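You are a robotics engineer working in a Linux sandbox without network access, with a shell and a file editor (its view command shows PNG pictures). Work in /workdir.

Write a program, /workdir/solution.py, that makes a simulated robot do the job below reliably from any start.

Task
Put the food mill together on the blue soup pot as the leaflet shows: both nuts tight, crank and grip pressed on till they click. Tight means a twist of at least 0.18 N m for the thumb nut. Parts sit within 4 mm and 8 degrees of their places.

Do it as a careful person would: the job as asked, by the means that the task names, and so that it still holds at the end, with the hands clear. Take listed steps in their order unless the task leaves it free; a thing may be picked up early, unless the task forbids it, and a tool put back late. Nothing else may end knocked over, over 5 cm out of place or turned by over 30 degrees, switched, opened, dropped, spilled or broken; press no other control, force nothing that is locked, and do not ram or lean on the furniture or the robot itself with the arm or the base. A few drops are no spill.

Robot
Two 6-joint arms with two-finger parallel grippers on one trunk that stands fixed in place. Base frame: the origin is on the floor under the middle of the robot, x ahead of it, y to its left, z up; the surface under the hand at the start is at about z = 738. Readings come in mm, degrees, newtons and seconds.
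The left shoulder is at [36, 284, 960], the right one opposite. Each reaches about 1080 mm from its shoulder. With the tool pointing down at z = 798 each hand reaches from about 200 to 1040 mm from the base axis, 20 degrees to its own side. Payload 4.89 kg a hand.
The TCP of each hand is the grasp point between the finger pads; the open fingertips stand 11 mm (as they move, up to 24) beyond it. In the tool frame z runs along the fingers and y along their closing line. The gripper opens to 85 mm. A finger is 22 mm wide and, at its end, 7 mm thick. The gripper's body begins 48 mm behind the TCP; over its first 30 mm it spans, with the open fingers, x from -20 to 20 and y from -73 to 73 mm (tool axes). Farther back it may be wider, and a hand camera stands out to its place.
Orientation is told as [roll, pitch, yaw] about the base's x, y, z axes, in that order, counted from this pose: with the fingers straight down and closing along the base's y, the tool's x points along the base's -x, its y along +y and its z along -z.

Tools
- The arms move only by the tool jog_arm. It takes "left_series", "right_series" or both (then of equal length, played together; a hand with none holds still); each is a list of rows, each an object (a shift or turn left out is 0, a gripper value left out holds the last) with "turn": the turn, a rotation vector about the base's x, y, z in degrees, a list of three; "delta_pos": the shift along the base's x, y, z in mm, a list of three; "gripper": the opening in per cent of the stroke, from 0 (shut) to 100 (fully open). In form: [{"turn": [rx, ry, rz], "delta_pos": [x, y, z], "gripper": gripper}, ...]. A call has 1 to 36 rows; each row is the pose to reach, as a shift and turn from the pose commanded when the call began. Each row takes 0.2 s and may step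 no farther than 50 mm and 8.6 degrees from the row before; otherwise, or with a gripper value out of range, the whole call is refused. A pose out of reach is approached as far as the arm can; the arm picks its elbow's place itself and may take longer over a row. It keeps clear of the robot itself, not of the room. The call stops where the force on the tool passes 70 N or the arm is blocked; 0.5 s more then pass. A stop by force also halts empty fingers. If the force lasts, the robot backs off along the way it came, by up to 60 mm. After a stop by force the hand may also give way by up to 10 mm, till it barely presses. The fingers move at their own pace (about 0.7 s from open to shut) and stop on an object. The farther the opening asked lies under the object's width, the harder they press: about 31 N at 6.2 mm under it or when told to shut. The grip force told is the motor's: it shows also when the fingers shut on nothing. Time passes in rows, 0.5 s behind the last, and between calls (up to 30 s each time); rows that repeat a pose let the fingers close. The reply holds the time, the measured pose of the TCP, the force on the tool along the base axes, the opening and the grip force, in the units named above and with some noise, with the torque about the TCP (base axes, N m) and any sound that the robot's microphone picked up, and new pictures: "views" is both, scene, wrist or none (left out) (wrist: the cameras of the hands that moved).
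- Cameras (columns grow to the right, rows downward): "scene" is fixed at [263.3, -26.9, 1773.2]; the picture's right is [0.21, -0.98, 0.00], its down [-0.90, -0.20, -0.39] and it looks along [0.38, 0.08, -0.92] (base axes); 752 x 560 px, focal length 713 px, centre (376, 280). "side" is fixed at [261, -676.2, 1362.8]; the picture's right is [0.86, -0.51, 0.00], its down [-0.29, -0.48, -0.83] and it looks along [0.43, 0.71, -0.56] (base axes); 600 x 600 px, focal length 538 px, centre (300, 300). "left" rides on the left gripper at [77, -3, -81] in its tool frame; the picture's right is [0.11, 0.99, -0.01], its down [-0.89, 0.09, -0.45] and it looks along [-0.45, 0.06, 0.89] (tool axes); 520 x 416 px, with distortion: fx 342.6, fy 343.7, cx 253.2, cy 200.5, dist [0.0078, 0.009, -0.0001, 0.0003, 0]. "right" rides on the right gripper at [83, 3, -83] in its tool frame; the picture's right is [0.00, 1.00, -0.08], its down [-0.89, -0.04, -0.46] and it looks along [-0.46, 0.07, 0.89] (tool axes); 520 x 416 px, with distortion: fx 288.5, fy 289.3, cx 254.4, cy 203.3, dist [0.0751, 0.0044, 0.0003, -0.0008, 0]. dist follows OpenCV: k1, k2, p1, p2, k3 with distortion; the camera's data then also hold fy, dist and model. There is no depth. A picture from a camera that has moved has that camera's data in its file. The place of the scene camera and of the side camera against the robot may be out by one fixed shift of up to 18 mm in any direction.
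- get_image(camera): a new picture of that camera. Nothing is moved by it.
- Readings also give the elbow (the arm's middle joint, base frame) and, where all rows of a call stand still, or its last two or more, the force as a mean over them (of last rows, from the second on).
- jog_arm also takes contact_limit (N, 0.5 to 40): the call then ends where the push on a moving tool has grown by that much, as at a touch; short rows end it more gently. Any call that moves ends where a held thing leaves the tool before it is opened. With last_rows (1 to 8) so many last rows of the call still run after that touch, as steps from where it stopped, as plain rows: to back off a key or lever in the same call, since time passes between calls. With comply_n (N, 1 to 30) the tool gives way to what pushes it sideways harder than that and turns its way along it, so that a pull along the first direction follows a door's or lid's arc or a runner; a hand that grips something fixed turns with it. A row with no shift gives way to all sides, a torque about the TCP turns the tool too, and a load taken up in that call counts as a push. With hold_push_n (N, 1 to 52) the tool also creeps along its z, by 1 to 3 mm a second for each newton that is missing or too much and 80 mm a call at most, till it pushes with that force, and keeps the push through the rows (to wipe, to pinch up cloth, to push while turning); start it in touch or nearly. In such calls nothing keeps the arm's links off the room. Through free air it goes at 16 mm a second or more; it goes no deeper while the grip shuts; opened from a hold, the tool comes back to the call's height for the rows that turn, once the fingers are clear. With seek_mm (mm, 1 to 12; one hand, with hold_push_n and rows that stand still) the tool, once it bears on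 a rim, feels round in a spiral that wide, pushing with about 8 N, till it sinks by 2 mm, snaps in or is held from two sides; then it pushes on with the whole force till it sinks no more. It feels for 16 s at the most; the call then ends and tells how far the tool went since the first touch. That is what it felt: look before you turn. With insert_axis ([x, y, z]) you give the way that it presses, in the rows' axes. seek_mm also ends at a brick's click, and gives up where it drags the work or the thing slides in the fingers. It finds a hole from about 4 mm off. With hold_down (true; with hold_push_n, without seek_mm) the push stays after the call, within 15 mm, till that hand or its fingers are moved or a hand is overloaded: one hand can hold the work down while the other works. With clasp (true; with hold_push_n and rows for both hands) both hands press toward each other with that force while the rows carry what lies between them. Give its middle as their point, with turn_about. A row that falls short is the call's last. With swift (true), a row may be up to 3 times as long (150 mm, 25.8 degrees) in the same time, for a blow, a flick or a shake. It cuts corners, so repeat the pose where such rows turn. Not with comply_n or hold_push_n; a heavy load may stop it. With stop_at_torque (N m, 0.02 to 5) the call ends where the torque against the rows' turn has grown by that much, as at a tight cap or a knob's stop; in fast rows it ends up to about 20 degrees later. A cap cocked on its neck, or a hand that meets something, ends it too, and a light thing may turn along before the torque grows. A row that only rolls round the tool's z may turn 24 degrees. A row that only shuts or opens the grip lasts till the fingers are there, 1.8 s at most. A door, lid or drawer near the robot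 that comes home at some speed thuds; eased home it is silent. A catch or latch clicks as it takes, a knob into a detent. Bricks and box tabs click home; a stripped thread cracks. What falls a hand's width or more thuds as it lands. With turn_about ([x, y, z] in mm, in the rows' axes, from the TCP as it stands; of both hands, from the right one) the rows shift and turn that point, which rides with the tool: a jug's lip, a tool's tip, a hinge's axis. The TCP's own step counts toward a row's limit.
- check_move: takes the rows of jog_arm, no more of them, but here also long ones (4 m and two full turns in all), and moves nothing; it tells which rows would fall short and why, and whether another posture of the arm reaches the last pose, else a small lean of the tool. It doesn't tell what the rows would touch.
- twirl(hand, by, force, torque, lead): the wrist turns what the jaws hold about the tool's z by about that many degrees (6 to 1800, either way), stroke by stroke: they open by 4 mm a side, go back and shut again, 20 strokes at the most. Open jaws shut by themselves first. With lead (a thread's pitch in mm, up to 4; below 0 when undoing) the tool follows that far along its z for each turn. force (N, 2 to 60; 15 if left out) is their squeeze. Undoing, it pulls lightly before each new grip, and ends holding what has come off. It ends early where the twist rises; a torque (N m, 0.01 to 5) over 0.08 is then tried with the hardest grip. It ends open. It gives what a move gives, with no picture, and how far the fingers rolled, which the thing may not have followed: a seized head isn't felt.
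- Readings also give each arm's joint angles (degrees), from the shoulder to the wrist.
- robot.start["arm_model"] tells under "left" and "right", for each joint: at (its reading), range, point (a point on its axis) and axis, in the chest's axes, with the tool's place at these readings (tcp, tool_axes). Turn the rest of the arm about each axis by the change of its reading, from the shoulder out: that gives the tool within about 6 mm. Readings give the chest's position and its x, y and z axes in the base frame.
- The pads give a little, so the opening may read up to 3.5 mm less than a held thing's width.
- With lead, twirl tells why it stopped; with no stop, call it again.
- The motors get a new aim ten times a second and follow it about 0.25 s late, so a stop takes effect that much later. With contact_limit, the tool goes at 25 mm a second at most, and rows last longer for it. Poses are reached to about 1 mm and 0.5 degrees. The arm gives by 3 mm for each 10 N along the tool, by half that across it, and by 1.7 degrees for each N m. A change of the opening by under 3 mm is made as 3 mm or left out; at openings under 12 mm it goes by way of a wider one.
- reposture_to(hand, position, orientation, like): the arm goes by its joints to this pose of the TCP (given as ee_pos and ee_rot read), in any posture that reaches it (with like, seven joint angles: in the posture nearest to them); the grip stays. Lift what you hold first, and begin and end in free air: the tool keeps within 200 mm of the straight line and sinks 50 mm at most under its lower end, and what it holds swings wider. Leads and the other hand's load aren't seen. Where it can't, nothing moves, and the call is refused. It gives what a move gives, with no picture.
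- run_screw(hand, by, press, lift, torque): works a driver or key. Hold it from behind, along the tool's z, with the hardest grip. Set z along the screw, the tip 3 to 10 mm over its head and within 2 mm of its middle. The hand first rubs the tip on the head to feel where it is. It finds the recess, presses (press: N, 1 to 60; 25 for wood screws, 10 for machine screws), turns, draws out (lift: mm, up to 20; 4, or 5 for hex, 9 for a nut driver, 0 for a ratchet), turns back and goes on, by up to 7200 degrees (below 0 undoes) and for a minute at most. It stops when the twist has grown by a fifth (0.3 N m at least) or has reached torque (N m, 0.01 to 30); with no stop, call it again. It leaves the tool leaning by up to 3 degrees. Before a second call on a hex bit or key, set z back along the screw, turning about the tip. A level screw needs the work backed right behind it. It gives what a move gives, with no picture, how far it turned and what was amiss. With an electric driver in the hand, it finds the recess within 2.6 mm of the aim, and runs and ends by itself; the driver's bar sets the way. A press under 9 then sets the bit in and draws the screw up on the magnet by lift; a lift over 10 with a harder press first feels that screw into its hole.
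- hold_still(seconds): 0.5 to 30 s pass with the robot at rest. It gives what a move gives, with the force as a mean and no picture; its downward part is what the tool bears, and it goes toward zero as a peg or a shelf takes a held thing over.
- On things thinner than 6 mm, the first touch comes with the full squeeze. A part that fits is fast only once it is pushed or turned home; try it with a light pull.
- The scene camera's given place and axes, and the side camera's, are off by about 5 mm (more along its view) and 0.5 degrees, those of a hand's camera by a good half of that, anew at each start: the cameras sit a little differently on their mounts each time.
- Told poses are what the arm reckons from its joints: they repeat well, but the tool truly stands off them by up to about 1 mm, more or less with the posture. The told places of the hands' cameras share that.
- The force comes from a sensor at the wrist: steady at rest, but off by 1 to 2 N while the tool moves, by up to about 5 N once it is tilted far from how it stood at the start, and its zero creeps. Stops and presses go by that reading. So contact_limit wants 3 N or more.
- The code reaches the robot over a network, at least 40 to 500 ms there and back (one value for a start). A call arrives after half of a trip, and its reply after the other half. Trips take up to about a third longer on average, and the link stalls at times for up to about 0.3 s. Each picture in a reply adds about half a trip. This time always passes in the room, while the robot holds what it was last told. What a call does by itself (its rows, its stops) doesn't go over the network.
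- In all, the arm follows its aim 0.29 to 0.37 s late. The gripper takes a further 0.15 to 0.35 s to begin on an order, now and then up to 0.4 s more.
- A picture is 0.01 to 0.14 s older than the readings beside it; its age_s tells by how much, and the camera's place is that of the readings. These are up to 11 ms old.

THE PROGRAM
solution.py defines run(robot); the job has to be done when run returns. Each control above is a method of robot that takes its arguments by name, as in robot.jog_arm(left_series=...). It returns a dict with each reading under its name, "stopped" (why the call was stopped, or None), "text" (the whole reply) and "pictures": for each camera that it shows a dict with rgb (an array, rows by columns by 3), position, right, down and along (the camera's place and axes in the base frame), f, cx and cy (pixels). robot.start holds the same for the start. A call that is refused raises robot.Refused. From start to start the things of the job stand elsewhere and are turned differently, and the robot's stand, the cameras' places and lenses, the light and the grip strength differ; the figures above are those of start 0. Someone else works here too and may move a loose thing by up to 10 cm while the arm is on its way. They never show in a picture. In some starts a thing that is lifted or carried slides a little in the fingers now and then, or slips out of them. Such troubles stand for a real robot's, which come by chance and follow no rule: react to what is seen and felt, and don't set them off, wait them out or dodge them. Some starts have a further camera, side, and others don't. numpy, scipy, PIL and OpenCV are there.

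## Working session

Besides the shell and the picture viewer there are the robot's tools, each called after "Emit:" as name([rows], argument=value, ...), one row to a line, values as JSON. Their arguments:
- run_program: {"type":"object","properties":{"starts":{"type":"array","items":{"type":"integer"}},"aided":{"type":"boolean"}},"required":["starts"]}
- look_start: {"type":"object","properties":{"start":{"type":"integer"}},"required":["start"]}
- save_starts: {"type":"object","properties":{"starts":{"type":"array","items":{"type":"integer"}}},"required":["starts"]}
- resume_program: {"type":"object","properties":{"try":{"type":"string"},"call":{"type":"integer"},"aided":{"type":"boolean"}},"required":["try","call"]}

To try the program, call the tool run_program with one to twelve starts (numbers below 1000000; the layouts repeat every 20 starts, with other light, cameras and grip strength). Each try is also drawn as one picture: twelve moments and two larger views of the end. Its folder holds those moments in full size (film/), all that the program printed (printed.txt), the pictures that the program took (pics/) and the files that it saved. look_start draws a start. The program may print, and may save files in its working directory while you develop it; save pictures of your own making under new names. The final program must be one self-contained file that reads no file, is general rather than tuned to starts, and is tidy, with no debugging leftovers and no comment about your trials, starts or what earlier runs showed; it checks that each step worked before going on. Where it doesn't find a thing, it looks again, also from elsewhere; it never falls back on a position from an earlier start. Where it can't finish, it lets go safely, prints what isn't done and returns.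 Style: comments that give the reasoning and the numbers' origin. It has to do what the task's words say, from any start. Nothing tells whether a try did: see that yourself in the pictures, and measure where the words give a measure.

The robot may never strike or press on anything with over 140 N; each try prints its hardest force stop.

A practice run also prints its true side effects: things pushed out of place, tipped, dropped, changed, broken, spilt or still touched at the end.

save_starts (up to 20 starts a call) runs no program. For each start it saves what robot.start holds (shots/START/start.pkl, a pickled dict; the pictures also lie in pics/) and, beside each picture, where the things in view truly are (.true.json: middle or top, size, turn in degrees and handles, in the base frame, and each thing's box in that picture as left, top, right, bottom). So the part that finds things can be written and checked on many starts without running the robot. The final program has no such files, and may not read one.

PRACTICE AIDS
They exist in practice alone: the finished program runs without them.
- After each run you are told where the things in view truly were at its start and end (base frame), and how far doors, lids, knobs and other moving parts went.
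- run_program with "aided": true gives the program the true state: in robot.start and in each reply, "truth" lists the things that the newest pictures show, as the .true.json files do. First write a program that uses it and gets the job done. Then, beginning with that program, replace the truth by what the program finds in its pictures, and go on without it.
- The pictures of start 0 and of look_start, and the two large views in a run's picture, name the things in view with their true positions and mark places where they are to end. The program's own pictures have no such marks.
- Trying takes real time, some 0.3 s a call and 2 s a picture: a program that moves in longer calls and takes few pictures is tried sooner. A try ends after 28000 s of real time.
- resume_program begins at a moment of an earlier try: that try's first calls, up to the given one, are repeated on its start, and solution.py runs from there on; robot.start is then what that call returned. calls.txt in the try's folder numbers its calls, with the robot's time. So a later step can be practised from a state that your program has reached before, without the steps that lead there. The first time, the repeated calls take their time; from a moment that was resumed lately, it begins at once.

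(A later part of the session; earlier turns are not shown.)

```bash
cd /workdir && cat dev/t_insp.py && ls dev/*.pkl && cat src/80_bench.py
```

```text
"""python3 dev/t_insp.py kinds... [-v]: Bench.inspect replayed on the collected pairs"""
import sys
args=sys.argv[1:]
exec(open('/workdir/dev/lib.py').read()); np.set_printoptions(precision=0)
def cases(kinds):
    for f in sorted(glob.glob('/workdir/dev/set_*.pkl')):
        for c in pickle.load(open(f,'rb')):
            if c['kind'] not in kinds and c['name'] not in kinds: continue
            st=c['views'][1]['state']; job=Job.__new__(Job); job.faint=set(); job.built=[Part(*p) for p in st['built']]; job.loose=[Part(*p) for p in st['loose']]
            job.room=Room(st['room'][0],None,None); job.room.walls,job.room.points=st['room'][1:]; job.room.leaflet=cKDTree(job.room.points); V=[]
            for v in c['views']:
                a=st['arms'][v['side']=='right']; im=cv2.imdecode(v['png'],-1)
                V.append(View(im[...,:3].copy(),im[...,3].copy(),v['K'],v['told'],type('A',(),a)))
            job.nearer_arm=lambda p:None; job.look_at=lambda *a,V=V,**k:V
            yield c,job,job.loose[c['j']],V
if __name__=='__main__':
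    CERTAIN0=CERTAIN; CERTAIN=0; R={}; t0=time.time(); ims=[]
    for c,job,p,V in cases(args):
        ok=job.inspect(p); m=verdict(p,V,job.others(p)) if ok else 0; t=c['truth']
        if not t: R.setdefault((p.kind,'false'),[]).append('%.2f'%m+(' '+c['name'])*int(m>CERTAIN0-.04)); continue
        e=p.centre-t['centre']; dt=abs(p.tilt-t['tilt']); dt=min(dt,abs(180-p.tilt-t['tilt'])) if p.kind in('spring','bar') else dt
        usual=abs(t['tilt']-norm(RESTS[p.kind][0]))<15 or t['tilt']<15
        bad=m<CERTAIN0+.04 or dt>5 or (norm(e)>4 and p.kind not in('hopper','grip'))
        R.setdefault((p.kind,'usual' if usual else 'odd'),[]).append('%.2f'%m+(' (%s %s t%.0f/%.0f)'%(c['name'],np.int32(e.round()),p.tilt,t['tilt']) if bad else ''))
        if bad or c['name'] in args: ims+=[(draw(v,[p],2,int(min(90+5*p.radius,260))),c['name']) for v in V]
    for k in sorted(R): print(*k,len(R[k]),':',*[x for i,x in enumerate(sorted(R[k],reverse=k[1]=='false')) if i<4 or len(x)>4])
    if ims: sheet([i for i,_ in ims[:24]],6,'/tmp/v.png',[n for _,n in ims])
    print('%.0f s'%(time.time()-t0))
dev/set_015.pkl
dev/set_017.pkl
dev/set_021.pkl
dev/set_022.pkl
dev/set_024.pkl
dev/set_026.pkl
dev/set_028.pkl
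dev/set_029.pkl


# --------------------------------------------------------------------------
# The bench: keeping track of where everything is, and moving among it
# --------------------------------------------------------------------------

TABLE_GUESS = 738.0  # as the task tells it, good to a centimetre; the pot gives the true height


def slide(parts, change):
    """Note that upright parts have moved together; they keep their heights."""
    for part in parts:
        moved = change @ part.T
        part.T = upright([*moved[:2, 3], part.T[2, 3]], heading(moved))


class Bench:
    def __init__(self, robot):
        self.arms = [Arm(robot, 'left'), Arm(robot, 'right')]
        self.room = Room(TABLE_GUESS, None, None)
        self.built, self.loose = [], []  # the mill from the pot up, and the parts still lying about
        self.overviews = []
        self.faint = set()  # kinds of part that a search of all the bench has failed to find
        self.front = None  # up to where the worktop surely reaches toward the robot

    @property
    def parts(self):
        return self.built + self.loose

    @property
    def ring(self):
        """The pot, or the hopper once it is on: the mill's place is read from its wide rim."""
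        return self.built[:2][-1]

    def others(self, part):
        return [p for p in self.parts if p is not part]

    # ---- moving about

    def use(self, arm):
        """Park the other arm, so that this one has the bench to itself."""
        for other in self.arms:
            if other is not arm and gap(other.T, other.park)[0] > 5:
                self.travel(other, other.park)
        return arm

    def nearer_arm(self, point):
        return self.use(min(self.arms, key=lambda arm: norm(point - arm.base)))

    def above(self, arm, T):
        """The pose, raised till hand and load are over the tallest part, wherever that may have been put."""
        ceiling = max([p.top for p in self.parts] + [self.room.table + 100]) + 15
        lowest = apply(T, corners(hand_boxes(arm.width)))[..., 2].min()
        if arm.held:
            lowest = min(lowest, arm.load_at(T).bottom)
        return shifted(T, Z * max(ceiling - lowest, 0))

    def free_room(self, arm, T, points):
        least = self.room.clearance(arm, T, arm.width, points)
        if arm.held:
            load = arm.load_at(T).cloud[::10]
            least = min(least, self.room.from_walls(load), self.room.leaflet.query(load)[0].min())
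        return least

    def travel(self, arm, T, width=None):
        """Up, across, and down by feel. Where the straight way is tight, the hand turns nearer the robot."""
        A, B = self.above(arm, arm.aim), self.above(arm, T)
        points, routes = self.room.obstacles(self.parts), []
        middle = between(A, B, 0.5)[:3, 3] * [1, 0.7, 1]
        for spot in (None, middle + [-70, 0, 20], middle + [-140, 0, 60]):
            stops = [A, B] if spot is None else [A, pose(spot, A[:3, :3]), pose(spot, B[:3, :3]), B]
            rows = [arm.drawn_in(self.above(arm, R)) for leg in zip(stops, stops[1:]) for R in arm.line(*leg)]
            room = [self.free_room(arm, R, points) for R in [A] + rows]
            routes.append((min(room), rows))
            if min(room) >= min(15, room[0] - 1, room[-1] - 1):
                break
        step = 25 if arm.held else 45  # a load that slips out at speed would be thrown
        arm.go(A, *max(routes, key=lambda route: route[0])[1], width=width, step=step)
        if gap(B, T)[0] > 1 and arm.feel(T, 7, 5):
            raise Setback(f'the {arm.side} hand met something on its way down')

    # ---- looking

    def look_from(self, arm, choices, points, blockers, count=1):
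        """Views of the points from the best of the choices, (cost, pose) each, and 35 degrees apart."""
        obstacles, target, rated = self.room.obstacles(self.parts), points.mean(0), []
        for cost, T in choices:
            cost += arm.strain(T) + gap(arm.T, T)[1] / 40
            if cost < np.inf:
                view = arm.preview(T)
                shown = view.sees(points)
                for part in blockers:
                    shown &= ~part.hides(view.eye, points)
                rated.append((cost + 40 * (1 - shown.mean()), T, view.eye - target))
        views = []
        for _ in range(count):
            def total(choice):
                return choice[0] + sum(max(35 - angle_between(choice[2], v.eye - target), 0) for v in views)
            T = next((T for _, T, _ in sorted(rated, key=total) if self.free_room(arm, T, obstacles) > 15), None)
            if T is None:
                raise Setback('there is no room to look')
            self.travel(arm, T)
            views.append(arm.look())
        return views

    def look_at(self, arm, points, distance, blockers, count=1, low=False):
        """Look with an empty hand; only where things have just been seen may it go `low` among them."""
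        target, choices = points.mean(0), []
        outward = bearing(target - arm.base)
        for more, yaw, pitch, roll in itertools.product((0, 50, 120), (0, -45, 45, -90, 90), (10, -10, -30),
                                                        (-20, 0, 20)):
            T = arm.viewpoint(target, distance + more, outward + yaw, pitch, roll)
            if T[2, 3] < self.room.table + 360:
                choices.append((more / 8 - pitch / 8, T if low else self.above(arm, T)))
        return self.look_from(arm, choices, points, blockers, count)

    def look_past_load(self, arm, T, part):
        """Two views of a part of the mill with the hand turned as it will be at T.

        What error is left in the camera's seat is then the same for the part and for the load.
        """
        choices = [(norm(np.array([x, y])) / 12, self.above(arm, shifted(T, [x, y, 0])))
                   for x, y in itertools.product(range(-120, 121, 30), repeat=2)]
        return self.look_from(arm, choices, part.sample(), self.others(part), 2)

    # ---- keeping track of the mill

    def refit(self, ring, views, shift, span):
        """The pot's or hopper's pose in the views, with its backing. It is off by `shift` and `span` at most."""
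        others, axis = self.others(ring), ring.T[:3, 3]
        found = fit(ring, views, (shift, shift, 0), 0, others, (10, 7, 5, 3), about=axis)
        riders = [p.posed(found.T @ inv(ring.T) @ p.T) for p in self.built if p.kind == 'bar' and ring is self.ring]
        found.T = found.T @ upright(0, best_turn([found] + riders, views, span))
        found = fit(found, views, (shift / 2, shift / 2, 0), (0, 0, 0.4), others, (3, 2, 2), about=found.T[:3, 3])
        return found.T, *backing(found, views, others)

    def move_mill(self, T):
        """Note the ring's new pose; all that is built goes along."""
        slide(self.built, T @ inv(self.ring.T))

    def track_mill(self, views, shift=3.0, span=25):
        """Follow the mill through small shifts and turns; False if the views show that it is gone.

        A last look before a touch allows for no turn. It is so near that edges blur, so fewer of them will do.
        """
        T, share, shown = self.refit(self.ring, views, shift, span)
        if shown > 0.25 and share > LIKELY:
            self.move_mill(T)
        return shown < 0.2 or share > (LIKELY if span else CHANCE)

    def spot_mill(self, views):
        """Search the views for a mill that has been moved."""
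        ring, before = self.ring, self.ring.T
        found = search(ring.kind, [ring.scale], views, ring.T[2, 3] - 5, self.loose)[1]
        if found:
            self.move_mill(upright(found.T[:3, 3], heading(before)))
            self.track_mill(views, span=90)
            share, shown = backing(ring, views, self.others(ring))
            if share > CERTAIN and shown > 0.3:
                return True
        self.move_mill(before)
        return False

    def find_mill(self, views):
        """Make sure where the mill is, with more looks if these views do not show it where it was."""
        if not (self.track_mill(views) or self.spot_mill(views)
                or any(self.spot_mill(more) for more in self.roam(self.ring.T[:3, 3]))):
            raise Setback('the pot is nowhere to be seen')

    def look_at_mill(self, count=1):
        views = self.look_at(self.nearer_arm(self.ring.centre), self.ring.sample(), 260, [], count)
        self.find_mill(views)
        return views

    # ---- keeping track of loose parts

    def roam(self, near=None):
        """Views of a place, then around it, then of all the bench; with no place, first of what was seen least."""
        places = [np.array([self.ring.T[0, 3] + x, y, self.room.table])
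                  for x in (-220, -60, 100, 240) for y in range(-480, 481, 192)]
        if near is None:
            places.sort(key=lambda p: sum(v.sees(p) for v in self.overviews) - p[0] / 1000)
        else:
            around = [near + 70 * rot(Z * yaw)[0] for yaw in (60, 180, 300)]
            places = [near] + around + sorted(places, key=lambda p: norm(p - near))
        for place in itertools.filterfalse(self.room.behind, places):
            with suppress(Setback):
                yield self.look_at(self.nearer_arm(place), place[None], 320, self.built)

    def on_mill(self, point):
        return level_gap(point, self.ring.T[:3, 3]) < 105 and point[2] > self.room.table + 45

    def spot(self, kind, views, others, rests=None, level=None):
        """Search the views for a loose part on the worktop, or at a level in the mill."""
        def plausible(part):
            if level:
                return self.on_mill(part.centre) and not known(part, others)
            return not (self.room.behind(part.centre) or level_gap(part.centre, self.ring.T[:3, 3]) < 75
                        or any(overlap(part, other) for other in others if other not in self.built))
        if not level:
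            faces = np.concatenate([part.at(part.mesh.faces) for part in self.built])
            views = [view.without(faces) if view.sees(self.ring.cloud).any() else view for view in views]
        return search(kind, [self.ring.scale], views, level or self.room.table, others, RESTS[kind][:rests], plausible)

    def sightings(self, kind, others, looks):
        """Whatever may be the part in each of the looks. After two, the mill is looked into: it may have fallen in."""
        for count, views in enumerate(looks):
            found = (self.spot(kind, views, others, rests) for rests in sorted({1, len(RESTS[kind])}))
            yield from (part for mark, part in found if mark > LIKELY)
            if count == 1 and (len(self.built) > 1 or kind == 'hopper'):
                views, top = self.look_at_mill(2), self.ring.top
                found = [self.spot(kind, views, others, level=top - depth) for depth in (70, 45, 20)]
                yield from (part for mark, part in sorted(found, key=lambda f: -f[0]) if mark > SURE)
        self.faint.add(kind)
        raise Setback(f'the {kind} is nowhere to be seen')

    def follow(self, part, views, shift=3.0, turn=2.0, rise=0.0, least=LIKELY):
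        """Refit a loose part in new views; False if they show that it is no longer there."""
        others = self.others(part)
        found = fit(part, views, (shift, shift, rise), (0, 0, turn), others, (7, 5, 3, 2, 2))
        share, shown = backing(found, views, others)
        if shown > 0.5 and share > LIKELY:
            part.T = found.T
        return shown < 0.5 or share > least

    def check_around(self, part, views):
        """Make sure that a part's neighbours are still where they were."""
        self.find_mill(views)
        for other in self.loose:
            near = norm(other.centre - part.centre) < other.radius + 220
            if near and other is not part and not self.follow(other, views):
                mark, found = self.spot(other.kind, views, self.others(other))
                if mark > SURE:
                    other.T = found.T

    def inspect(self, part):
        """Measure a loose part from close by. Gives the views, or None if it is not seen there."""
        arm, others = self.nearer_arm(part.centre), self.others(part)
        try:
            views = self.look_at(arm, part.sample(), 135 + part.radius, others, 3 if part.lies_oddly else 2, low=True)
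        except Setback:
            return None
        level = part.bottom - 5 if self.on_mill(part.centre) else self.room.table

        def plausible(p):
            return p.bottom > self.room.table - 5 and not any(overlap(p, o) for o in self.loose if o is not part)
        mark, found = best_match(measure(p, views, others) for p in (part, settle(part, views, level)))
        if mark < PLAIN or found.lies_oddly:
            anyhow = search(part.kind, [part.scale], views, level, others, attitudes(part.kind), plausible, part.centre)
            mark, found = best_match([(mark, found), anyhow])
        least = CERTAIN - 0.1 * (part.kind in self.faint)  # poor light can take so much off a verdict
        if mark < least or sum(verdict(found, [view], others) > 0.3 for view in views) < 2 or known(found, others):
            return None
        if part.kind == 'disc' and self.on_mill(found.centre) and not pierced(found, views):
            return None
        if part.kind == 'nut' and abs(found.T[2, 2]) > 0.8:
            found = right_way_up(found, views, others)
        part.T = shifted(found.T, Z * max(self.room.table - found.bottom, 0))
        return views

    def locate(self, part):
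        """Find a loose part where it was or wherever it has got to; gives the boards' points around it."""
        place, others = part.centre, self.others(part)
        wide = self.look_at(self.nearer_arm(place), part.sample(), 300, others)
        self.check_around(part, wide)
        views = self.follow(part, wide) and self.inspect(part)
        sightings = self.sightings(part.kind, others, itertools.chain([wide], self.roam(place)))
        while not views:
            before, part.T = part.T, next(sightings).T
            views = self.inspect(part)
            if not views:
                part.T = before
        for other in self.loose:
            if other is not part and norm(other.centre - part.centre) < other.radius + part.radius + 50:
                self.follow(other, views + wide)
        return board_points(views + wide, part.centre, self.room.table, self.parts)

    # ---- the first look round

    def sweep(self, arm, stations):
        """Views from 340 over the worktop, above everything on it; a station is (x, y outward, roll outward)."""
        views = []
        for x, y, roll in stations:
            axes = rot(X * roll * arm.sign) @ rot(Y * 12) @ DOWN
            arm.go(pose([x, y * arm.sign, self.room.table + 340] - axes @ arm.mount[:3, 3], axes), width=STROKE)
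            views.append(arm.look())
        return views

    def find_pot(self, views):
        """Each camera searches by itself: till they are calibrated, the two disagree by up to 10 mm."""
        for x in (600, 780, 420, None):
            mark, pot = best_match(search('pot', (0.94, 0.98, 1.02), [v for v in views if v.arm is arm],
                                          self.room.table - 5) for arm in self.arms)
            if mark > SURE:
                return pot.posed(upright(pot.T[:3, 3], heading(pot.T)))
            if x is None:
                raise Setback('the pot is nowhere to be seen')
            views = [view for arm in self.arms for view in self.sweep(self.use(arm), [(x, 200, 0), (x, 30, 0)])]

    def calibrate(self, arm, pot):
        """Find how the camera sits on its hand, and the kit's scale, from seven views round the pot."""
        for _ in range(3):
            self.use(arm)
            rim, views = pot.at([0, 0, 70]), []
            for distance, yaw, pitch, roll in ((230, 0, 20, 0), (330, 0, -25, 0), (230, -85, 0, 20),
                                               (230, -85, -15, -10), (210, 0, -10, 0), (230, 85, -15, 10),
                                               (230, 85, 10, -20)):
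                self.travel(arm, arm.viewpoint(rim, distance, bearing(rim - arm.base) + yaw, pitch, roll))
                views.append(arm.look())
            pot = fit(pot, views, 10, (0.1, 0.1, 10), reaches=(16, 12, 9, 6, 4, 3, 2, 2), calibrate=arm)
            if min(pot.support(view)[0] for view in views) > SURE:
                return pot, views
            arm.mount_error = np.eye(4)  # the views disagree: the pot was moved meanwhile
            pot = self.find_pot(views[-2:])
        raise Setback('the views of the pot do not agree')

    def survey_room(self):
        """Find the pot, the worktop, the wall and the leaflet."""
        left, right = self.arms
        for arm in self.arms:
            self.travel(arm, arm.park, STROKE)
            arm.mount_error = np.eye(4)
        self.built, self.loose, self.overviews = [], [], []
        for arm in (right, left):
            views = self.sweep(self.use(arm), [(490, 280, 14), (700, 270, 14), (700, 90, 0), (490, 90, 0)])
            arm.white = worktop_grey(views)
            self.overviews += views
        first, views = self.calibrate(left, self.find_pot(self.overviews))
        wall = (find_wall(self.overviews[4:], first.T[2, 3])
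                or find_wall(self.sweep(left, [(550, 300, 35)]), first.T[2, 3]))
        pot, more = self.calibrate(self.use(right), first)
        # The cameras' figures for scale and height err independently, so their mean is better.
        pot.scale, pot.T[2, 3] = (pot.scale + first.scale) / 2, (pot.T[2, 3] + first.T[2, 3]) / 2
        table = pot.T[2, 3]
        self.room = Room(table, wall, find_leaflet(self.overviews + views + more, table, pot.T[0, 3] + 60))
        self.built = [pot.posed(upright(pot.T[:3, 3], heading(pot.T)))]

    def survey(self, kinds):
        """Find everything. The best matches are believed first, for the disc can pass for the paddle."""
        self.survey_room()
        missing, matches = list(kinds), {}
        while missing:
            matches = {kind: matches.get(kind) or self.spot(kind, self.overviews, self.parts, 1)
                       for kind in dict.fromkeys(missing)}
            mark, part = best_match(matches.values())
            if mark < SURE:
                break
            self.loose.append(part)
            missing.remove(part.kind)
            matches = {kind: (mark, rival) for kind, (mark, rival) in matches.items()
                       if not (rival and (overlap(rival, part) or overlap(part, rival)))}
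        for kind in missing:
            for part in self.sightings(kind, self.parts, itertools.chain([self.overviews], self.roam())):
                self.loose.append(part)
                if self.inspect(part):
                    break
                self.loose.remove(part)
        self.front = max(min(part.centre[0] for part in self.parts) - 130, 400)
```

```bash
cd /workdir && cat src/90_job.py
```

```text
# --------------------------------------------------------------------------
# The job
# --------------------------------------------------------------------------

ORDER = ('hopper', 'disc', 'paddle', 'spring', 'bar', 'nut', 'nut', 'crank', 'grip')  # the leaflet's steps
ANY_YAW = range(0, 360, 15)

# A part goes onto its host at `mouth` (host's frame), and its foot ends `depth` below that.
# It stays `proud` of that till it is screwed or pressed. The yaws count from the ring, as
# the leaflet's view from above has them: ears over the pot's handles, crank along the bar.
Seat = namedtuple('Seat', 'host mouth depth proud yaws')
SEATS = {'hopper': Seat('pot', (0, 0, 76), 31, 0, (0, 180)),
         'disc': Seat('hopper', (0, 0, 10.5), 7.5, 0, ANY_YAW),
         'paddle': Seat('disc', (0, 0, 20.6), 17.7, 0, (0, 180)),
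         'spring': Seat('paddle', (0, 0, 86.2), 60, 0, ANY_YAW),
         'bar': Seat('hopper', (0, 0, 92), 32, 0, (0, 180)),
         'nut': Seat('hopper', (STUD_X, 0, 78.4), 8.4, 6.3, ANY_YAW),
         'crank': Seat('paddle', (0, 0, 86.2), 12.2, 1.1, (0,)),
         'grip': Seat('crank', (CRANK_PIN_X, 0, 25.5), 17.3, 2.7, ANY_YAW)}

FIT_MM, FIT_DEGREES = 4.0, 8.0  # how near its place the task wants each part
TIGHT, TWIST_AIM = 0.18, 0.25  # N m: what the task asks, and that with a margin for the sensor's noise
PITCH = 1.0  # of the studs' M6 thread
HARDEST_PRESS = 55.0  # N: push fits take up to 45
ATTEMPTS = 6  # at each step


class Job(Bench):
    def __init__(self, robot):
        super().__init__(robot)
        self.done = 0  # steps of ORDER
        self.taken_from = None  # how the part in hand lay

    def fitted(self, kind):
        return next(part for part in self.built if part.kind == kind)

    def host(self, kind):
        return self.fitted(SEATS[kind].host)

    def seats(self, kind):
        """The poses in which a part of this kind would be home."""
        seat, host = SEATS[kind], self.host(kind)
        mouths = [host.at(seat.mouth)]
        if kind == 'nut':
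            mouths.append(host.at(np.multiply(seat.mouth, [-1, 1, 1])))
            mouths = [m for m in mouths if not any(p.kind == 'nut' and norm(p.centre - m) < 30 for p in self.built)]
        yaw = heading((host if kind == 'hopper' else self.ring).T)
        return [upright(m - Z * seat.depth * host.scale, yaw + turn) for m in mouths for turn in seat.yaws]

    def plan_for_seat(self, part, boards):
        """The best way to bring a part home. The hopper's handle should not come to hang over a loose part."""
        def cost(T):
            handle = part.posed(T).at([0, -125, 0])
            return sum(15 * ramp(level_gap(p.centre, handle), 110, 50) for p in self.loose if p is not part)
        goals = [(cost(T) if part.kind == 'hopper' else 0, T) for T in self.seats(part.kind)]
        ways = square_grasps(part) if part.kind == 'nut' else grasps(part)
        return best_plan(self.room, self.arms, part, ways, lambda _: goals, self.parts, boards)

    # ---- taking and leaving

    def close_on(self, arm, part, grasp):
        """Shut the fingers on a part, after a last look to see that it has not been moved."""
        self.travel(self.use(arm), part.T @ grasp.T @ pose(-APPROACH * Z), opening(grasp))
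        before, views = part.centre, [arm.look()]
        # Its height is left a little free: seen at a slant, an error there would feign a shift.
        there = self.track_mill(views, 1, 0) if part in self.built else self.follow(part, views, 1.5, 0.2, 0.7)
        T = part.T @ grasp.T
        arm.tried.append(T)
        if not there or norm(part.centre - before) > 4:
            raise Setback(f'the {part.kind} has been moved')
        if arm.feel(T, 5):
            if gap(arm.T, T)[0] > (2 if part.kind == 'bar' else 4.5):  # the pads would still get half their hold
                arm.barred.append(T)
                raise Setback(f'the fingers met something on their way to the {part.kind}')
            arm.jog([shifted(arm.aim, Z)])
        arm.fingers(0)
        if abs(arm.width - grasp.width) > (2 if grasp.width < 5 else 4):
            raise Setback(f'the fingers shut to {arm.width:.0f} mm, which is not the {part.kind}')

    def take(self, arm, part, grasp):
        self.close_on(arm, part, grasp)
        # The pads centre and square the part; along them it stays where it was seen.
        missed = (inv(part.T @ grasp.T) @ arm.T)[:3, 3] * [1, 0, 1]
        self.loose.remove(part)
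        self.taken_from, part.T = part.T, inv(grasp.T @ pose(missed))
        arm.held, arm.taken_at, arm.seen_at = part, arm.T, None
        for T in self.way_out(arm):
            if arm.feel(T, 12, 5):  # three times the weight of the hopper
                raise Setback(f'the {part.kind} is caught on something')
        arm.look()

    def way_out(self, arm):
        """The first moves with a load: up, or if it lay under the mill's ears or handles, out from under them."""
        load, mill = arm.load_at(arm.T), np.concatenate([part.cloud for part in self.built])
        outward = unit((load.centre - self.ring.T[:3, 3]) * [1, 1, 0])
        overhang = cKDTree(mill[mill[:, 2] > load.top, :2])
        way = next(d for d in itertools.count(0, 10) if overhang.query((load.cloud + d * outward)[:, :2])[0].min() > 6)
        if way and not self.on_mill(load.centre):
            return [shifted(arm.aim, (BOARD + 3) * Z + d * outward) for d in (0, way + 20)]
        return [shifted(arm.aim, 25 * Z)]

    def let_go(self, arm):
        """Open a little, for there may be no room for more, and draw the fingers off."""
        if arm.held:
            part, arm.held = arm.held, None
            part.T = arm.T @ part.T
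            self.loose.append(part)
        arm.fingers(max(arm.width + SPARE_TO_LEAVE, 16))
        arm.feel(arm.aim @ pose(-20 * Z), 10, 5)
        arm.go(self.above(arm, arm.aim), step=15)
        arm.fingers(STROKE)

    def note_fall(self, arm):
        """Guess where a part has fallen to. The hand goes on for some 60 mm before a loss is felt."""
        part, arm.held = arm.held, None
        back = (arm.taken_at - arm.T)[:3, 3] * [1, 1, 0]
        part.T = arm.T @ part.T
        seat = min(self.seats(part.kind), key=lambda T: sum(gap(T, part.T)))
        if level_gap(seat[:3, 3], part.T[:3, 3]) < 10:
            part.T = seat
        else:
            part.T = shifted(part.T, unit(back) * min(norm(back), 60) + Z * (self.room.table - part.bottom))
        self.loose.append(part)

    def put_down(self, arm, T):
        """Bring the load to a pose at which it stands on something, and leave it there."""
        self.travel(arm, shifted(T @ inv(arm.held.T), 20 * Z))
        arm.feel(shifted(T @ inv(arm.held.T), -2 * Z), 3.5, 1.5)
        self.let_go(arm)

    def free_spots(self, part):
        """Bare places on the worktop in front of the pot, those that both arms reach well first."""
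        taken = np.concatenate([self.room.obstacles(self.others(part)),
                                board_points(self.overviews, (550, 0), self.room.table, self.built[:1], 270)])
        spots = np.mgrid[self.front:720:20, -160:161:20].reshape(2, -1).T
        room = cKDTree(taken[:, :2]).query(spots)[0] - part.radius
        order = np.argsort(norm(spots - [520, 0]) - 5 * np.minimum(room, 80))
        spots = np.insert(spots[order][room[order] > 20], 2, self.room.table, axis=1)
        return [s for s in spots if all(arm.strain(pose(s + 30 * Z, DOWN)) < np.inf for arm in self.arms)]

    def relay(self, part, boards):
        """No one grasp brings the part to its seat: set it down in the open, for either hand to take anew.

        It is turned as near to upright as the hand can lean; a flat part tips the rest of the way.
        """
        def goals(grasp):
            flip = DOWN if part.kind in EITHER_WAY_UP and grasp.T[2, 2] > 0 else np.eye(3)
            lean = swing(flip @ grasp.T[:3, 2], -Z)
            for most in (60, 45, 30, 0):
                short = resting(part, rotvec(rot(unit(lean) * max(norm(lean) - most, 0)) @ flip), 0)
                fall = max(1.5 - apply(short.T @ grasp.T, corners(hand_boxes(grasp.width)))[..., 2].min(), 0)
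                T = shifted(short.T, [*-short.centre[:2], fall])
                yield from ((1.5 * short.tilt + 3 * fall, upright(spot, yaw) @ T) for yaw in range(0, 360, 30))

        for ways, spot in itertools.product((grasps, makeshift_grasps), self.free_spots(part)[:40:20]):
            plan = best_plan(self.room, self.arms, part, ways(part), goals, self.parts, boards)
            if plan:
                self.take(plan.arm, part, plan.grasp)
                return self.put_down(plan.arm, list(goals(plan.grasp))[plan.goal][1])
        raise Setback(f'no hand can get at the {part.kind}')

    def draw_nearer(self):
        """Slide the pot toward the robot if no arm could turn a nut on the far stud, with 8 mm to spare."""
        pot = self.built[0]
        over_studs = pot.at([(x, 0, 125) for x in (-STUD_X, STUD_X)]) + 30 * Z

        def reached(point):
            return any(arm.strain(pose(point, DOWN)) < np.inf for arm in self.arms)
        way = next((d for d in range(0, 200, 4) if all(reached(p - d * X) for p in over_studs)), 0)
        if not way:
            return
        self.look_at_mill()
        ring, shift = self.ring, -(way + 8) * X
        plan = best_plan(self.room, self.arms, ring, grasps(ring), lambda _: [(0, shifted(ring.T, shift))],
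                         self.loose + [ring])
        if not plan:
            raise Setback('the pot is out of reach')
        self.close_on(plan.arm, ring, plan.grasp)
        start = plan.arm.T
        plan.arm.feel(shifted(plan.arm.aim, shift), 20, 2)
        self.move_mill(shifted(ring.T, (plan.arm.T - start)[:3, 3]))
        self.let_go(plan.arm)

    # ---- putting a part on the mill

    def sight_mill(self, kind, views, shift, span):
        """Refit the mill, and the part's own host, which has some play in it; False if either is not there."""
        if not self.track_mill(views, shift, span):
            return False
        host = self.host(kind)
        if host.kind == 'crank':  # it swings round at a touch
            host.T = host.T @ upright(0, best_turn([host], views, 6 * span))
        return host is self.ring or self.follow(host, views, min(shift, 1.5), span / 3, least=CHANCE)

    def insert(self, arm, goal):
        """Aim the held part by sight and lower it by touch, till it rests where it should."""
        part, seat = arm.held, SEATS[arm.held.kind]
        way_in = Z * (seat.depth - seat.proud) * part.scale

        def home():
            return shifted(self.seats(part.kind)[goal] @ inv(part.T), Z * seat.proud * part.scale)

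        def arrived():  # a part that misses its seat stays 7.5 or more too high; only a nut less
            return (arm.T @ part.T - home() @ part.T)[2, 3] < 4.5

        for attempt in range(4):
            if arm.posture(home())[0] > STRETCH + 3:
                raise Setback(f'the seat of the {part.kind} has got out of reach')
            views = self.look_past_load(arm, home(), self.host(part.kind))
            if not self.sight_mill(part.kind, views, 4, 15):
                if not self.spot_mill(views):
                    raise Setback(f'the seat of the {part.kind} is not where it was')
                continue
            self.travel(arm, shifted(home(), way_in + 10 * Z))
            arm.rest()
            hanging = arm.force[2]
            if not self.sight_mill(part.kind, [arm.look()], 0.5, 0):
                continue
            if part.kind == 'bar':  # it meets the shaft first, and draws that upright before the studs come
                lean = (self.fitted('paddle').T - self.ring.T)[:3, 3] * [1, 1, 0]
                arm.feel(shifted(home(), lean + way_in + 4 * Z), 7)
                if not arm.feel(shifted(home(), lean + way_in - 5 * Z), 4, 1.5):
                    arm.feel(shifted(home(), way_in - 10 * Z), 4, 1.5)
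            else:
                arm.feel(shifted(home(), way_in + 4 * Z), 7)
            arm.feel(shifted(home(), -3 * Z), 5 if part.kind == 'hopper' else 4, 1.5)
            if not arrived() or (part.kind == 'nut' and attempt % 2):
                arm.jog([arm.aim] * 4, loaded=True, hold_push_n=6, seek_mm=3, insert_axis=[0, 0, -1])
            if arrived() and (part.kind != 'nut' or self.start_thread(arm, hanging)):
                return
            arm.feel(shifted(arm.aim, way_in + 10 * Z), 20, 4)
        raise Setback(f'the {part.kind} does not go onto its seat')

    def start_thread(self, arm, hanging):
        """Give the held nut part of a turn under light pressure; a light pull tells whether it has caught.

        The mill's side comes up at about 2.5 N, so half of that over the `hanging` force has to tell.
        """
        axis = (arm.T @ arm.held.T)[:3, 3]
        arm.jog([turned(arm.aim, -Z * a, axis) for a in np.arange(8, 145, 8)], loaded=True, hold_push_n=4)
        for _ in range(8):
            arm.jog([shifted(arm.aim, Z)] * 3, loaded=True)
            if hanging - arm.force[2] > 1.2:
                arm.jog([shifted(arm.aim, -0.7 * Z)], loaded=True)
                return True
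        return False

    def clicked(self):
        return any('snap' in sound for arm in self.arms for sound in arm.heard)

    def confirm(self, arm, part, felt=False):
        """See whether the part sits on the mill; it then counts as built, as it does if that was `felt`."""
        others = self.others(part)
        views = self.look_at(arm, part.sample(), 170 + part.radius / 2, others, 2)
        if not self.track_mill(views):
            before = self.ring.T
            self.find_mill(views)
            part.T = self.ring.T @ inv(before) @ part.T
            views = self.look_at(self.nearer_arm(part.centre), part.sample(), 170 + part.radius / 2, others, 2)
        home = min(self.seats(part.kind), key=lambda T: sum(gap(T, part.T)))
        there = part.posed(shifted(home, Z * SEATS[part.kind].proud * part.scale))
        if part.kind in ('hopper', 'crank'):
            there.T = there.T @ upright(0, best_turn([there], views, 30))
        found = fit(there, views, (2, 2, 1), (1, 1, 5), others, (7, 5, 3, 2, 2), about=there.T[:3, 3])
        seen = (backing(found, views, others)[0] > SURE and gap(found.T, there.T)[0] < FIT_MM and found.tilt < 5
                and (part.kind != 'disc' or pierced(found, views)))
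        if seen or felt:  # the stack tells heights better than pictures do
            part.T = upright([*found.T[:2, 3], home[2, 3]], heading(found.T)) if seen else home
            self.loose.remove(part)
            self.built.append(part)
        return seen or felt

    def place(self, kind):
        part = next(p for p in self.loose[::-1] if p.kind == kind)
        if kind != 'nut' and self.on_mill(part.centre) and self.confirm(self.nearer_arm(part.centre), part):
            return  # it has fallen into its seat
        if kind in ('hopper', 'nut'):
            self.draw_nearer()
        for _ in range(4):
            boards = self.locate(part)
            plan = self.plan_for_seat(part, boards)
            if plan:
                break
            self.relay(part, boards)
        else:
            raise Setback(f'the {kind} cannot be brought upright')
        self.take(plan.arm, part, plan.grasp)
        for arm in self.arms:
            arm.heard.clear()
        self.insert(plan.arm, plan.goal)
        self.let_go(plan.arm)
        if not self.confirm(plan.arm, part, kind == 'nut' or self.clicked()):
            raise Setback(f'the {kind} does not sit in its place')

    # ---- making it fast

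    def best_hand(self, part, poses, width):
        """The best arm and pose for working on a part of the mill."""
        points = self.room.obstacles(self.others(part))
        options = [(pose_cost(self.room, arm, T, width, points), arm, T) for arm in self.arms for T in poses]
        cost, arm, T = min(options, key=lambda option: option[0])
        if cost == np.inf:
            raise Setback(f'no hand can get at the {part.kind}')
        return arm, T

    def reach_for(self, part, poses, width):
        """Bring the best hand above a part of the mill, and see that the mill is still there."""
        arm, T = self.best_hand(part, poses, width)
        hold = inv(part.T) @ T
        self.travel(self.use(arm), shifted(T, APPROACH * Z), STROKE / 2)
        if not self.track_mill([arm.look()], 0.5, 0):
            raise Setback('the pot has been moved')
        arm.fingers(width)
        return arm, part.T @ hold

    def tighten(self, nut):
        """Twirl a started nut down and tighten it.

        The pads close across the bar: so they keep the hopper from turning along on the pot.
        """
        height, depth, _, width, *_ = hold_on(nut)
        axis, yaw = nut.T[:3, 3] + Z * (height + fingertip(width) - depth), heading(self.ring.T)
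        arm, T = self.reach_for(nut, [pose(axis, rot(Z * (yaw + turn)) @ DOWN) for turn in (10, 190)],
                                width + SPARE_TO_TAKE)
        for turns in range(12):
            arm.go(shifted(T, Z * max(SEATS['nut'].proud * nut.scale - (turns + 0.4) * PITCH, 0)), step=8)
            if arm.twirl(by=360, lead=PITCH, torque=0.08):
                break
        else:
            raise Setback('the nut does not run down')
        arm.go(T)
        arm.rest()
        zero, twist = arm.torque[2], 0.0
        arm.fingers(0)
        for _ in range(20):
            arm.jog([turned(arm.aim, -Z * a, T[:3, 3]) for a in (1.5, 3)], loaded=True)
            twist = max(twist, arm.torque[2] - zero)
            if twist > TWIST_AIM:
                break
        self.let_go(arm)
        if twist < TIGHT:
            raise Setback('the nut is not tight')
        print(f'The nut took a twist of {twist:.2f} N m.')

    def press_home(self, part):
        """Press on top of the part with shut fingers till it clicks. The arm gives 3 mm to 10 N."""
        if self.clicked():
            return
        top = part.at([0, 0, 19.6 if part.kind == 'crank' else 40.2]) + Z * fingertip(0)
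        arm, T = self.reach_for(part, [pose(top, rot(Z * yaw) @ DOWN) for yaw in ANY_YAW], 0)
        arm.go(shifted(T, 8 * Z))
        arm.rest()
        zero = arm.force[2]
        arm.feel(shifted(T, -4 * Z), 4, 1.5)
        for _ in range(20):
            if self.clicked() or arm.force[2] - zero > HARDEST_PRESS:
                break
            arm.jog([shifted(arm.aim, -2 * Z)] * 3, loaded=True)
        arm.go(shifted(T, 20 * Z), step=6)
        if not self.clicked():
            raise Setback(f'the {part.kind} did not click')

    def nudge(self, part, holds, change, moving):
        """Take a part of the mill at the best of the holds and move it by feel, and the `moving` parts with it."""
        width = hold_on(part).width
        arm, T = self.best_hand(part, [part.T @ hold for hold in holds], width + SPARE_TO_TAKE)
        self.close_on(arm, part, Grasp(inv(part.T) @ T, width))
        start = arm.T
        arm.feel(change @ arm.aim, 12, 1)
        slide(moving, arm.T @ inv(start))
        self.let_go(arm)

    def square_up(self, bar):
        """Tightening turns the mill on the pot. Take it by the bar and set it true again."""
        pot, hopper = self.built[:2]
        for moves_left in range(3, -1, -1):
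            arm, views = self.nearer_arm(pot.centre), []
            for side in (1, -1):
                handle = pot.at([(side * x, y, 58) for x in (82, 95) for y in (-22, 22)])
                views += self.look_at(arm, handle, 230, self.others(pot))
            self.find_mill(views)
            pot.T, share, _ = self.refit(pot, views, 3, 45)
            if share < CHANCE:
                raise Setback('the pot\'s handles cannot be made out')
            home = min(self.seats('hopper'), key=lambda T: gap(T, hopper.T)[1])
            distance, angle = gap(home, hopper.T)
            print(f'The mill is {distance:.1f} mm and {angle:.1f} degrees off its place on the pot.')
            if max(distance / FIT_MM, angle / FIT_DEGREES) < (0.35 if moves_left > 1 else 0.8):
                return
            if not moves_left:
                raise Setback('the mill does not stay true on the pot')
            height, depth, _, width, *_ = hold_on(bar)
            holds = [pose([x, 0, height + fingertip(width) - depth - 4], rot(Z * yaw) @ DOWN)
                     for x in (-STUD_X / 2, STUD_X / 2) for yaw in (0, 180)]
            self.nudge(bar, holds, home @ inv(hopper.T), self.built[1:])

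    def swing_back(self, crank):
        """Putting on the grip may have turned the crank. Take it by its hub and lay it along the bar again."""
        for moves_left in range(2, -1, -1):
            views = self.look_at(self.nearer_arm(crank.centre), crank.sample(), 200, self.others(crank), 2)
            if not self.sight_mill('grip', views, 3, 15):
                raise Setback('the crank is not where it was')
            self.fitted('grip').T = self.seats('grip')[0]
            turn = wrap(heading(self.ring.T) - heading(crank.T))
            print(f'The crank is {abs(turn):.1f} degrees off the bar.')
            if abs(turn) < FIT_DEGREES / 2:
                return
            if not moves_left:
                raise Setback('the crank does not stay along the bar')
            self.nudge(crank, [grasp.T for grasp in square_grasps(crank)],
                       turned(np.eye(4), Z * turn, crank.T[:3, 3]), [crank, self.fitted('grip')])

    # ---- the whole

    def clear_hands(self):
        """Put back what is still held, and leave both hands open."""
        for arm in self.arms:
            for _ in range(3):
                if arm.held and arm.width > EMPTY:
                    with suppress(Setback):
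                        self.put_down(arm, self.taken_from)
            if arm.held and arm.width <= EMPTY:
                self.note_fall(arm)
            if arm.width < STROKE - 5:
                self.let_go(arm)

    def persist(self, step, subject):
        """Do a step. After a setback, see anew where the mill is and begin the step again."""
        for attempt in range(1, ATTEMPTS + 1):
            try:
                if attempt > 1 and self.built:
                    self.look_at_mill()
                step(subject)
                return
            except Setback as setback:
                if attempt == ATTEMPTS:
                    raise
                print(f'Trying again: {setback}.')
            finally:
                self.clear_hands()

    def run(self):
        self.persist(self.survey, ORDER)
        self.assemble()

    def assemble(self):
        for kind in ORDER[self.done:]:
            self.persist(self.place, kind)
            if SEATS[kind].proud:
                self.persist(self.tighten if kind == 'nut' else self.press_home, self.built[-1])
            self.done += 1
            print(f'The {kind} is on.')
        self.persist(self.square_up, self.fitted('bar'))
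        self.persist(self.swing_back, self.fitted('crank'))


def run(robot):
    job = Job(robot)
    try:
        job.run()
    except (Setback, robot.Refused) as trouble:
        undone = ORDER[job.done:] + ('setting the mill and the crank true',)
        print(f'Giving up: {trouble}. Not done: {", ".join(undone)}.')
    for arm in job.arms:
        with suppress(Setback, robot.Refused):
            job.travel(arm, arm.park)
```

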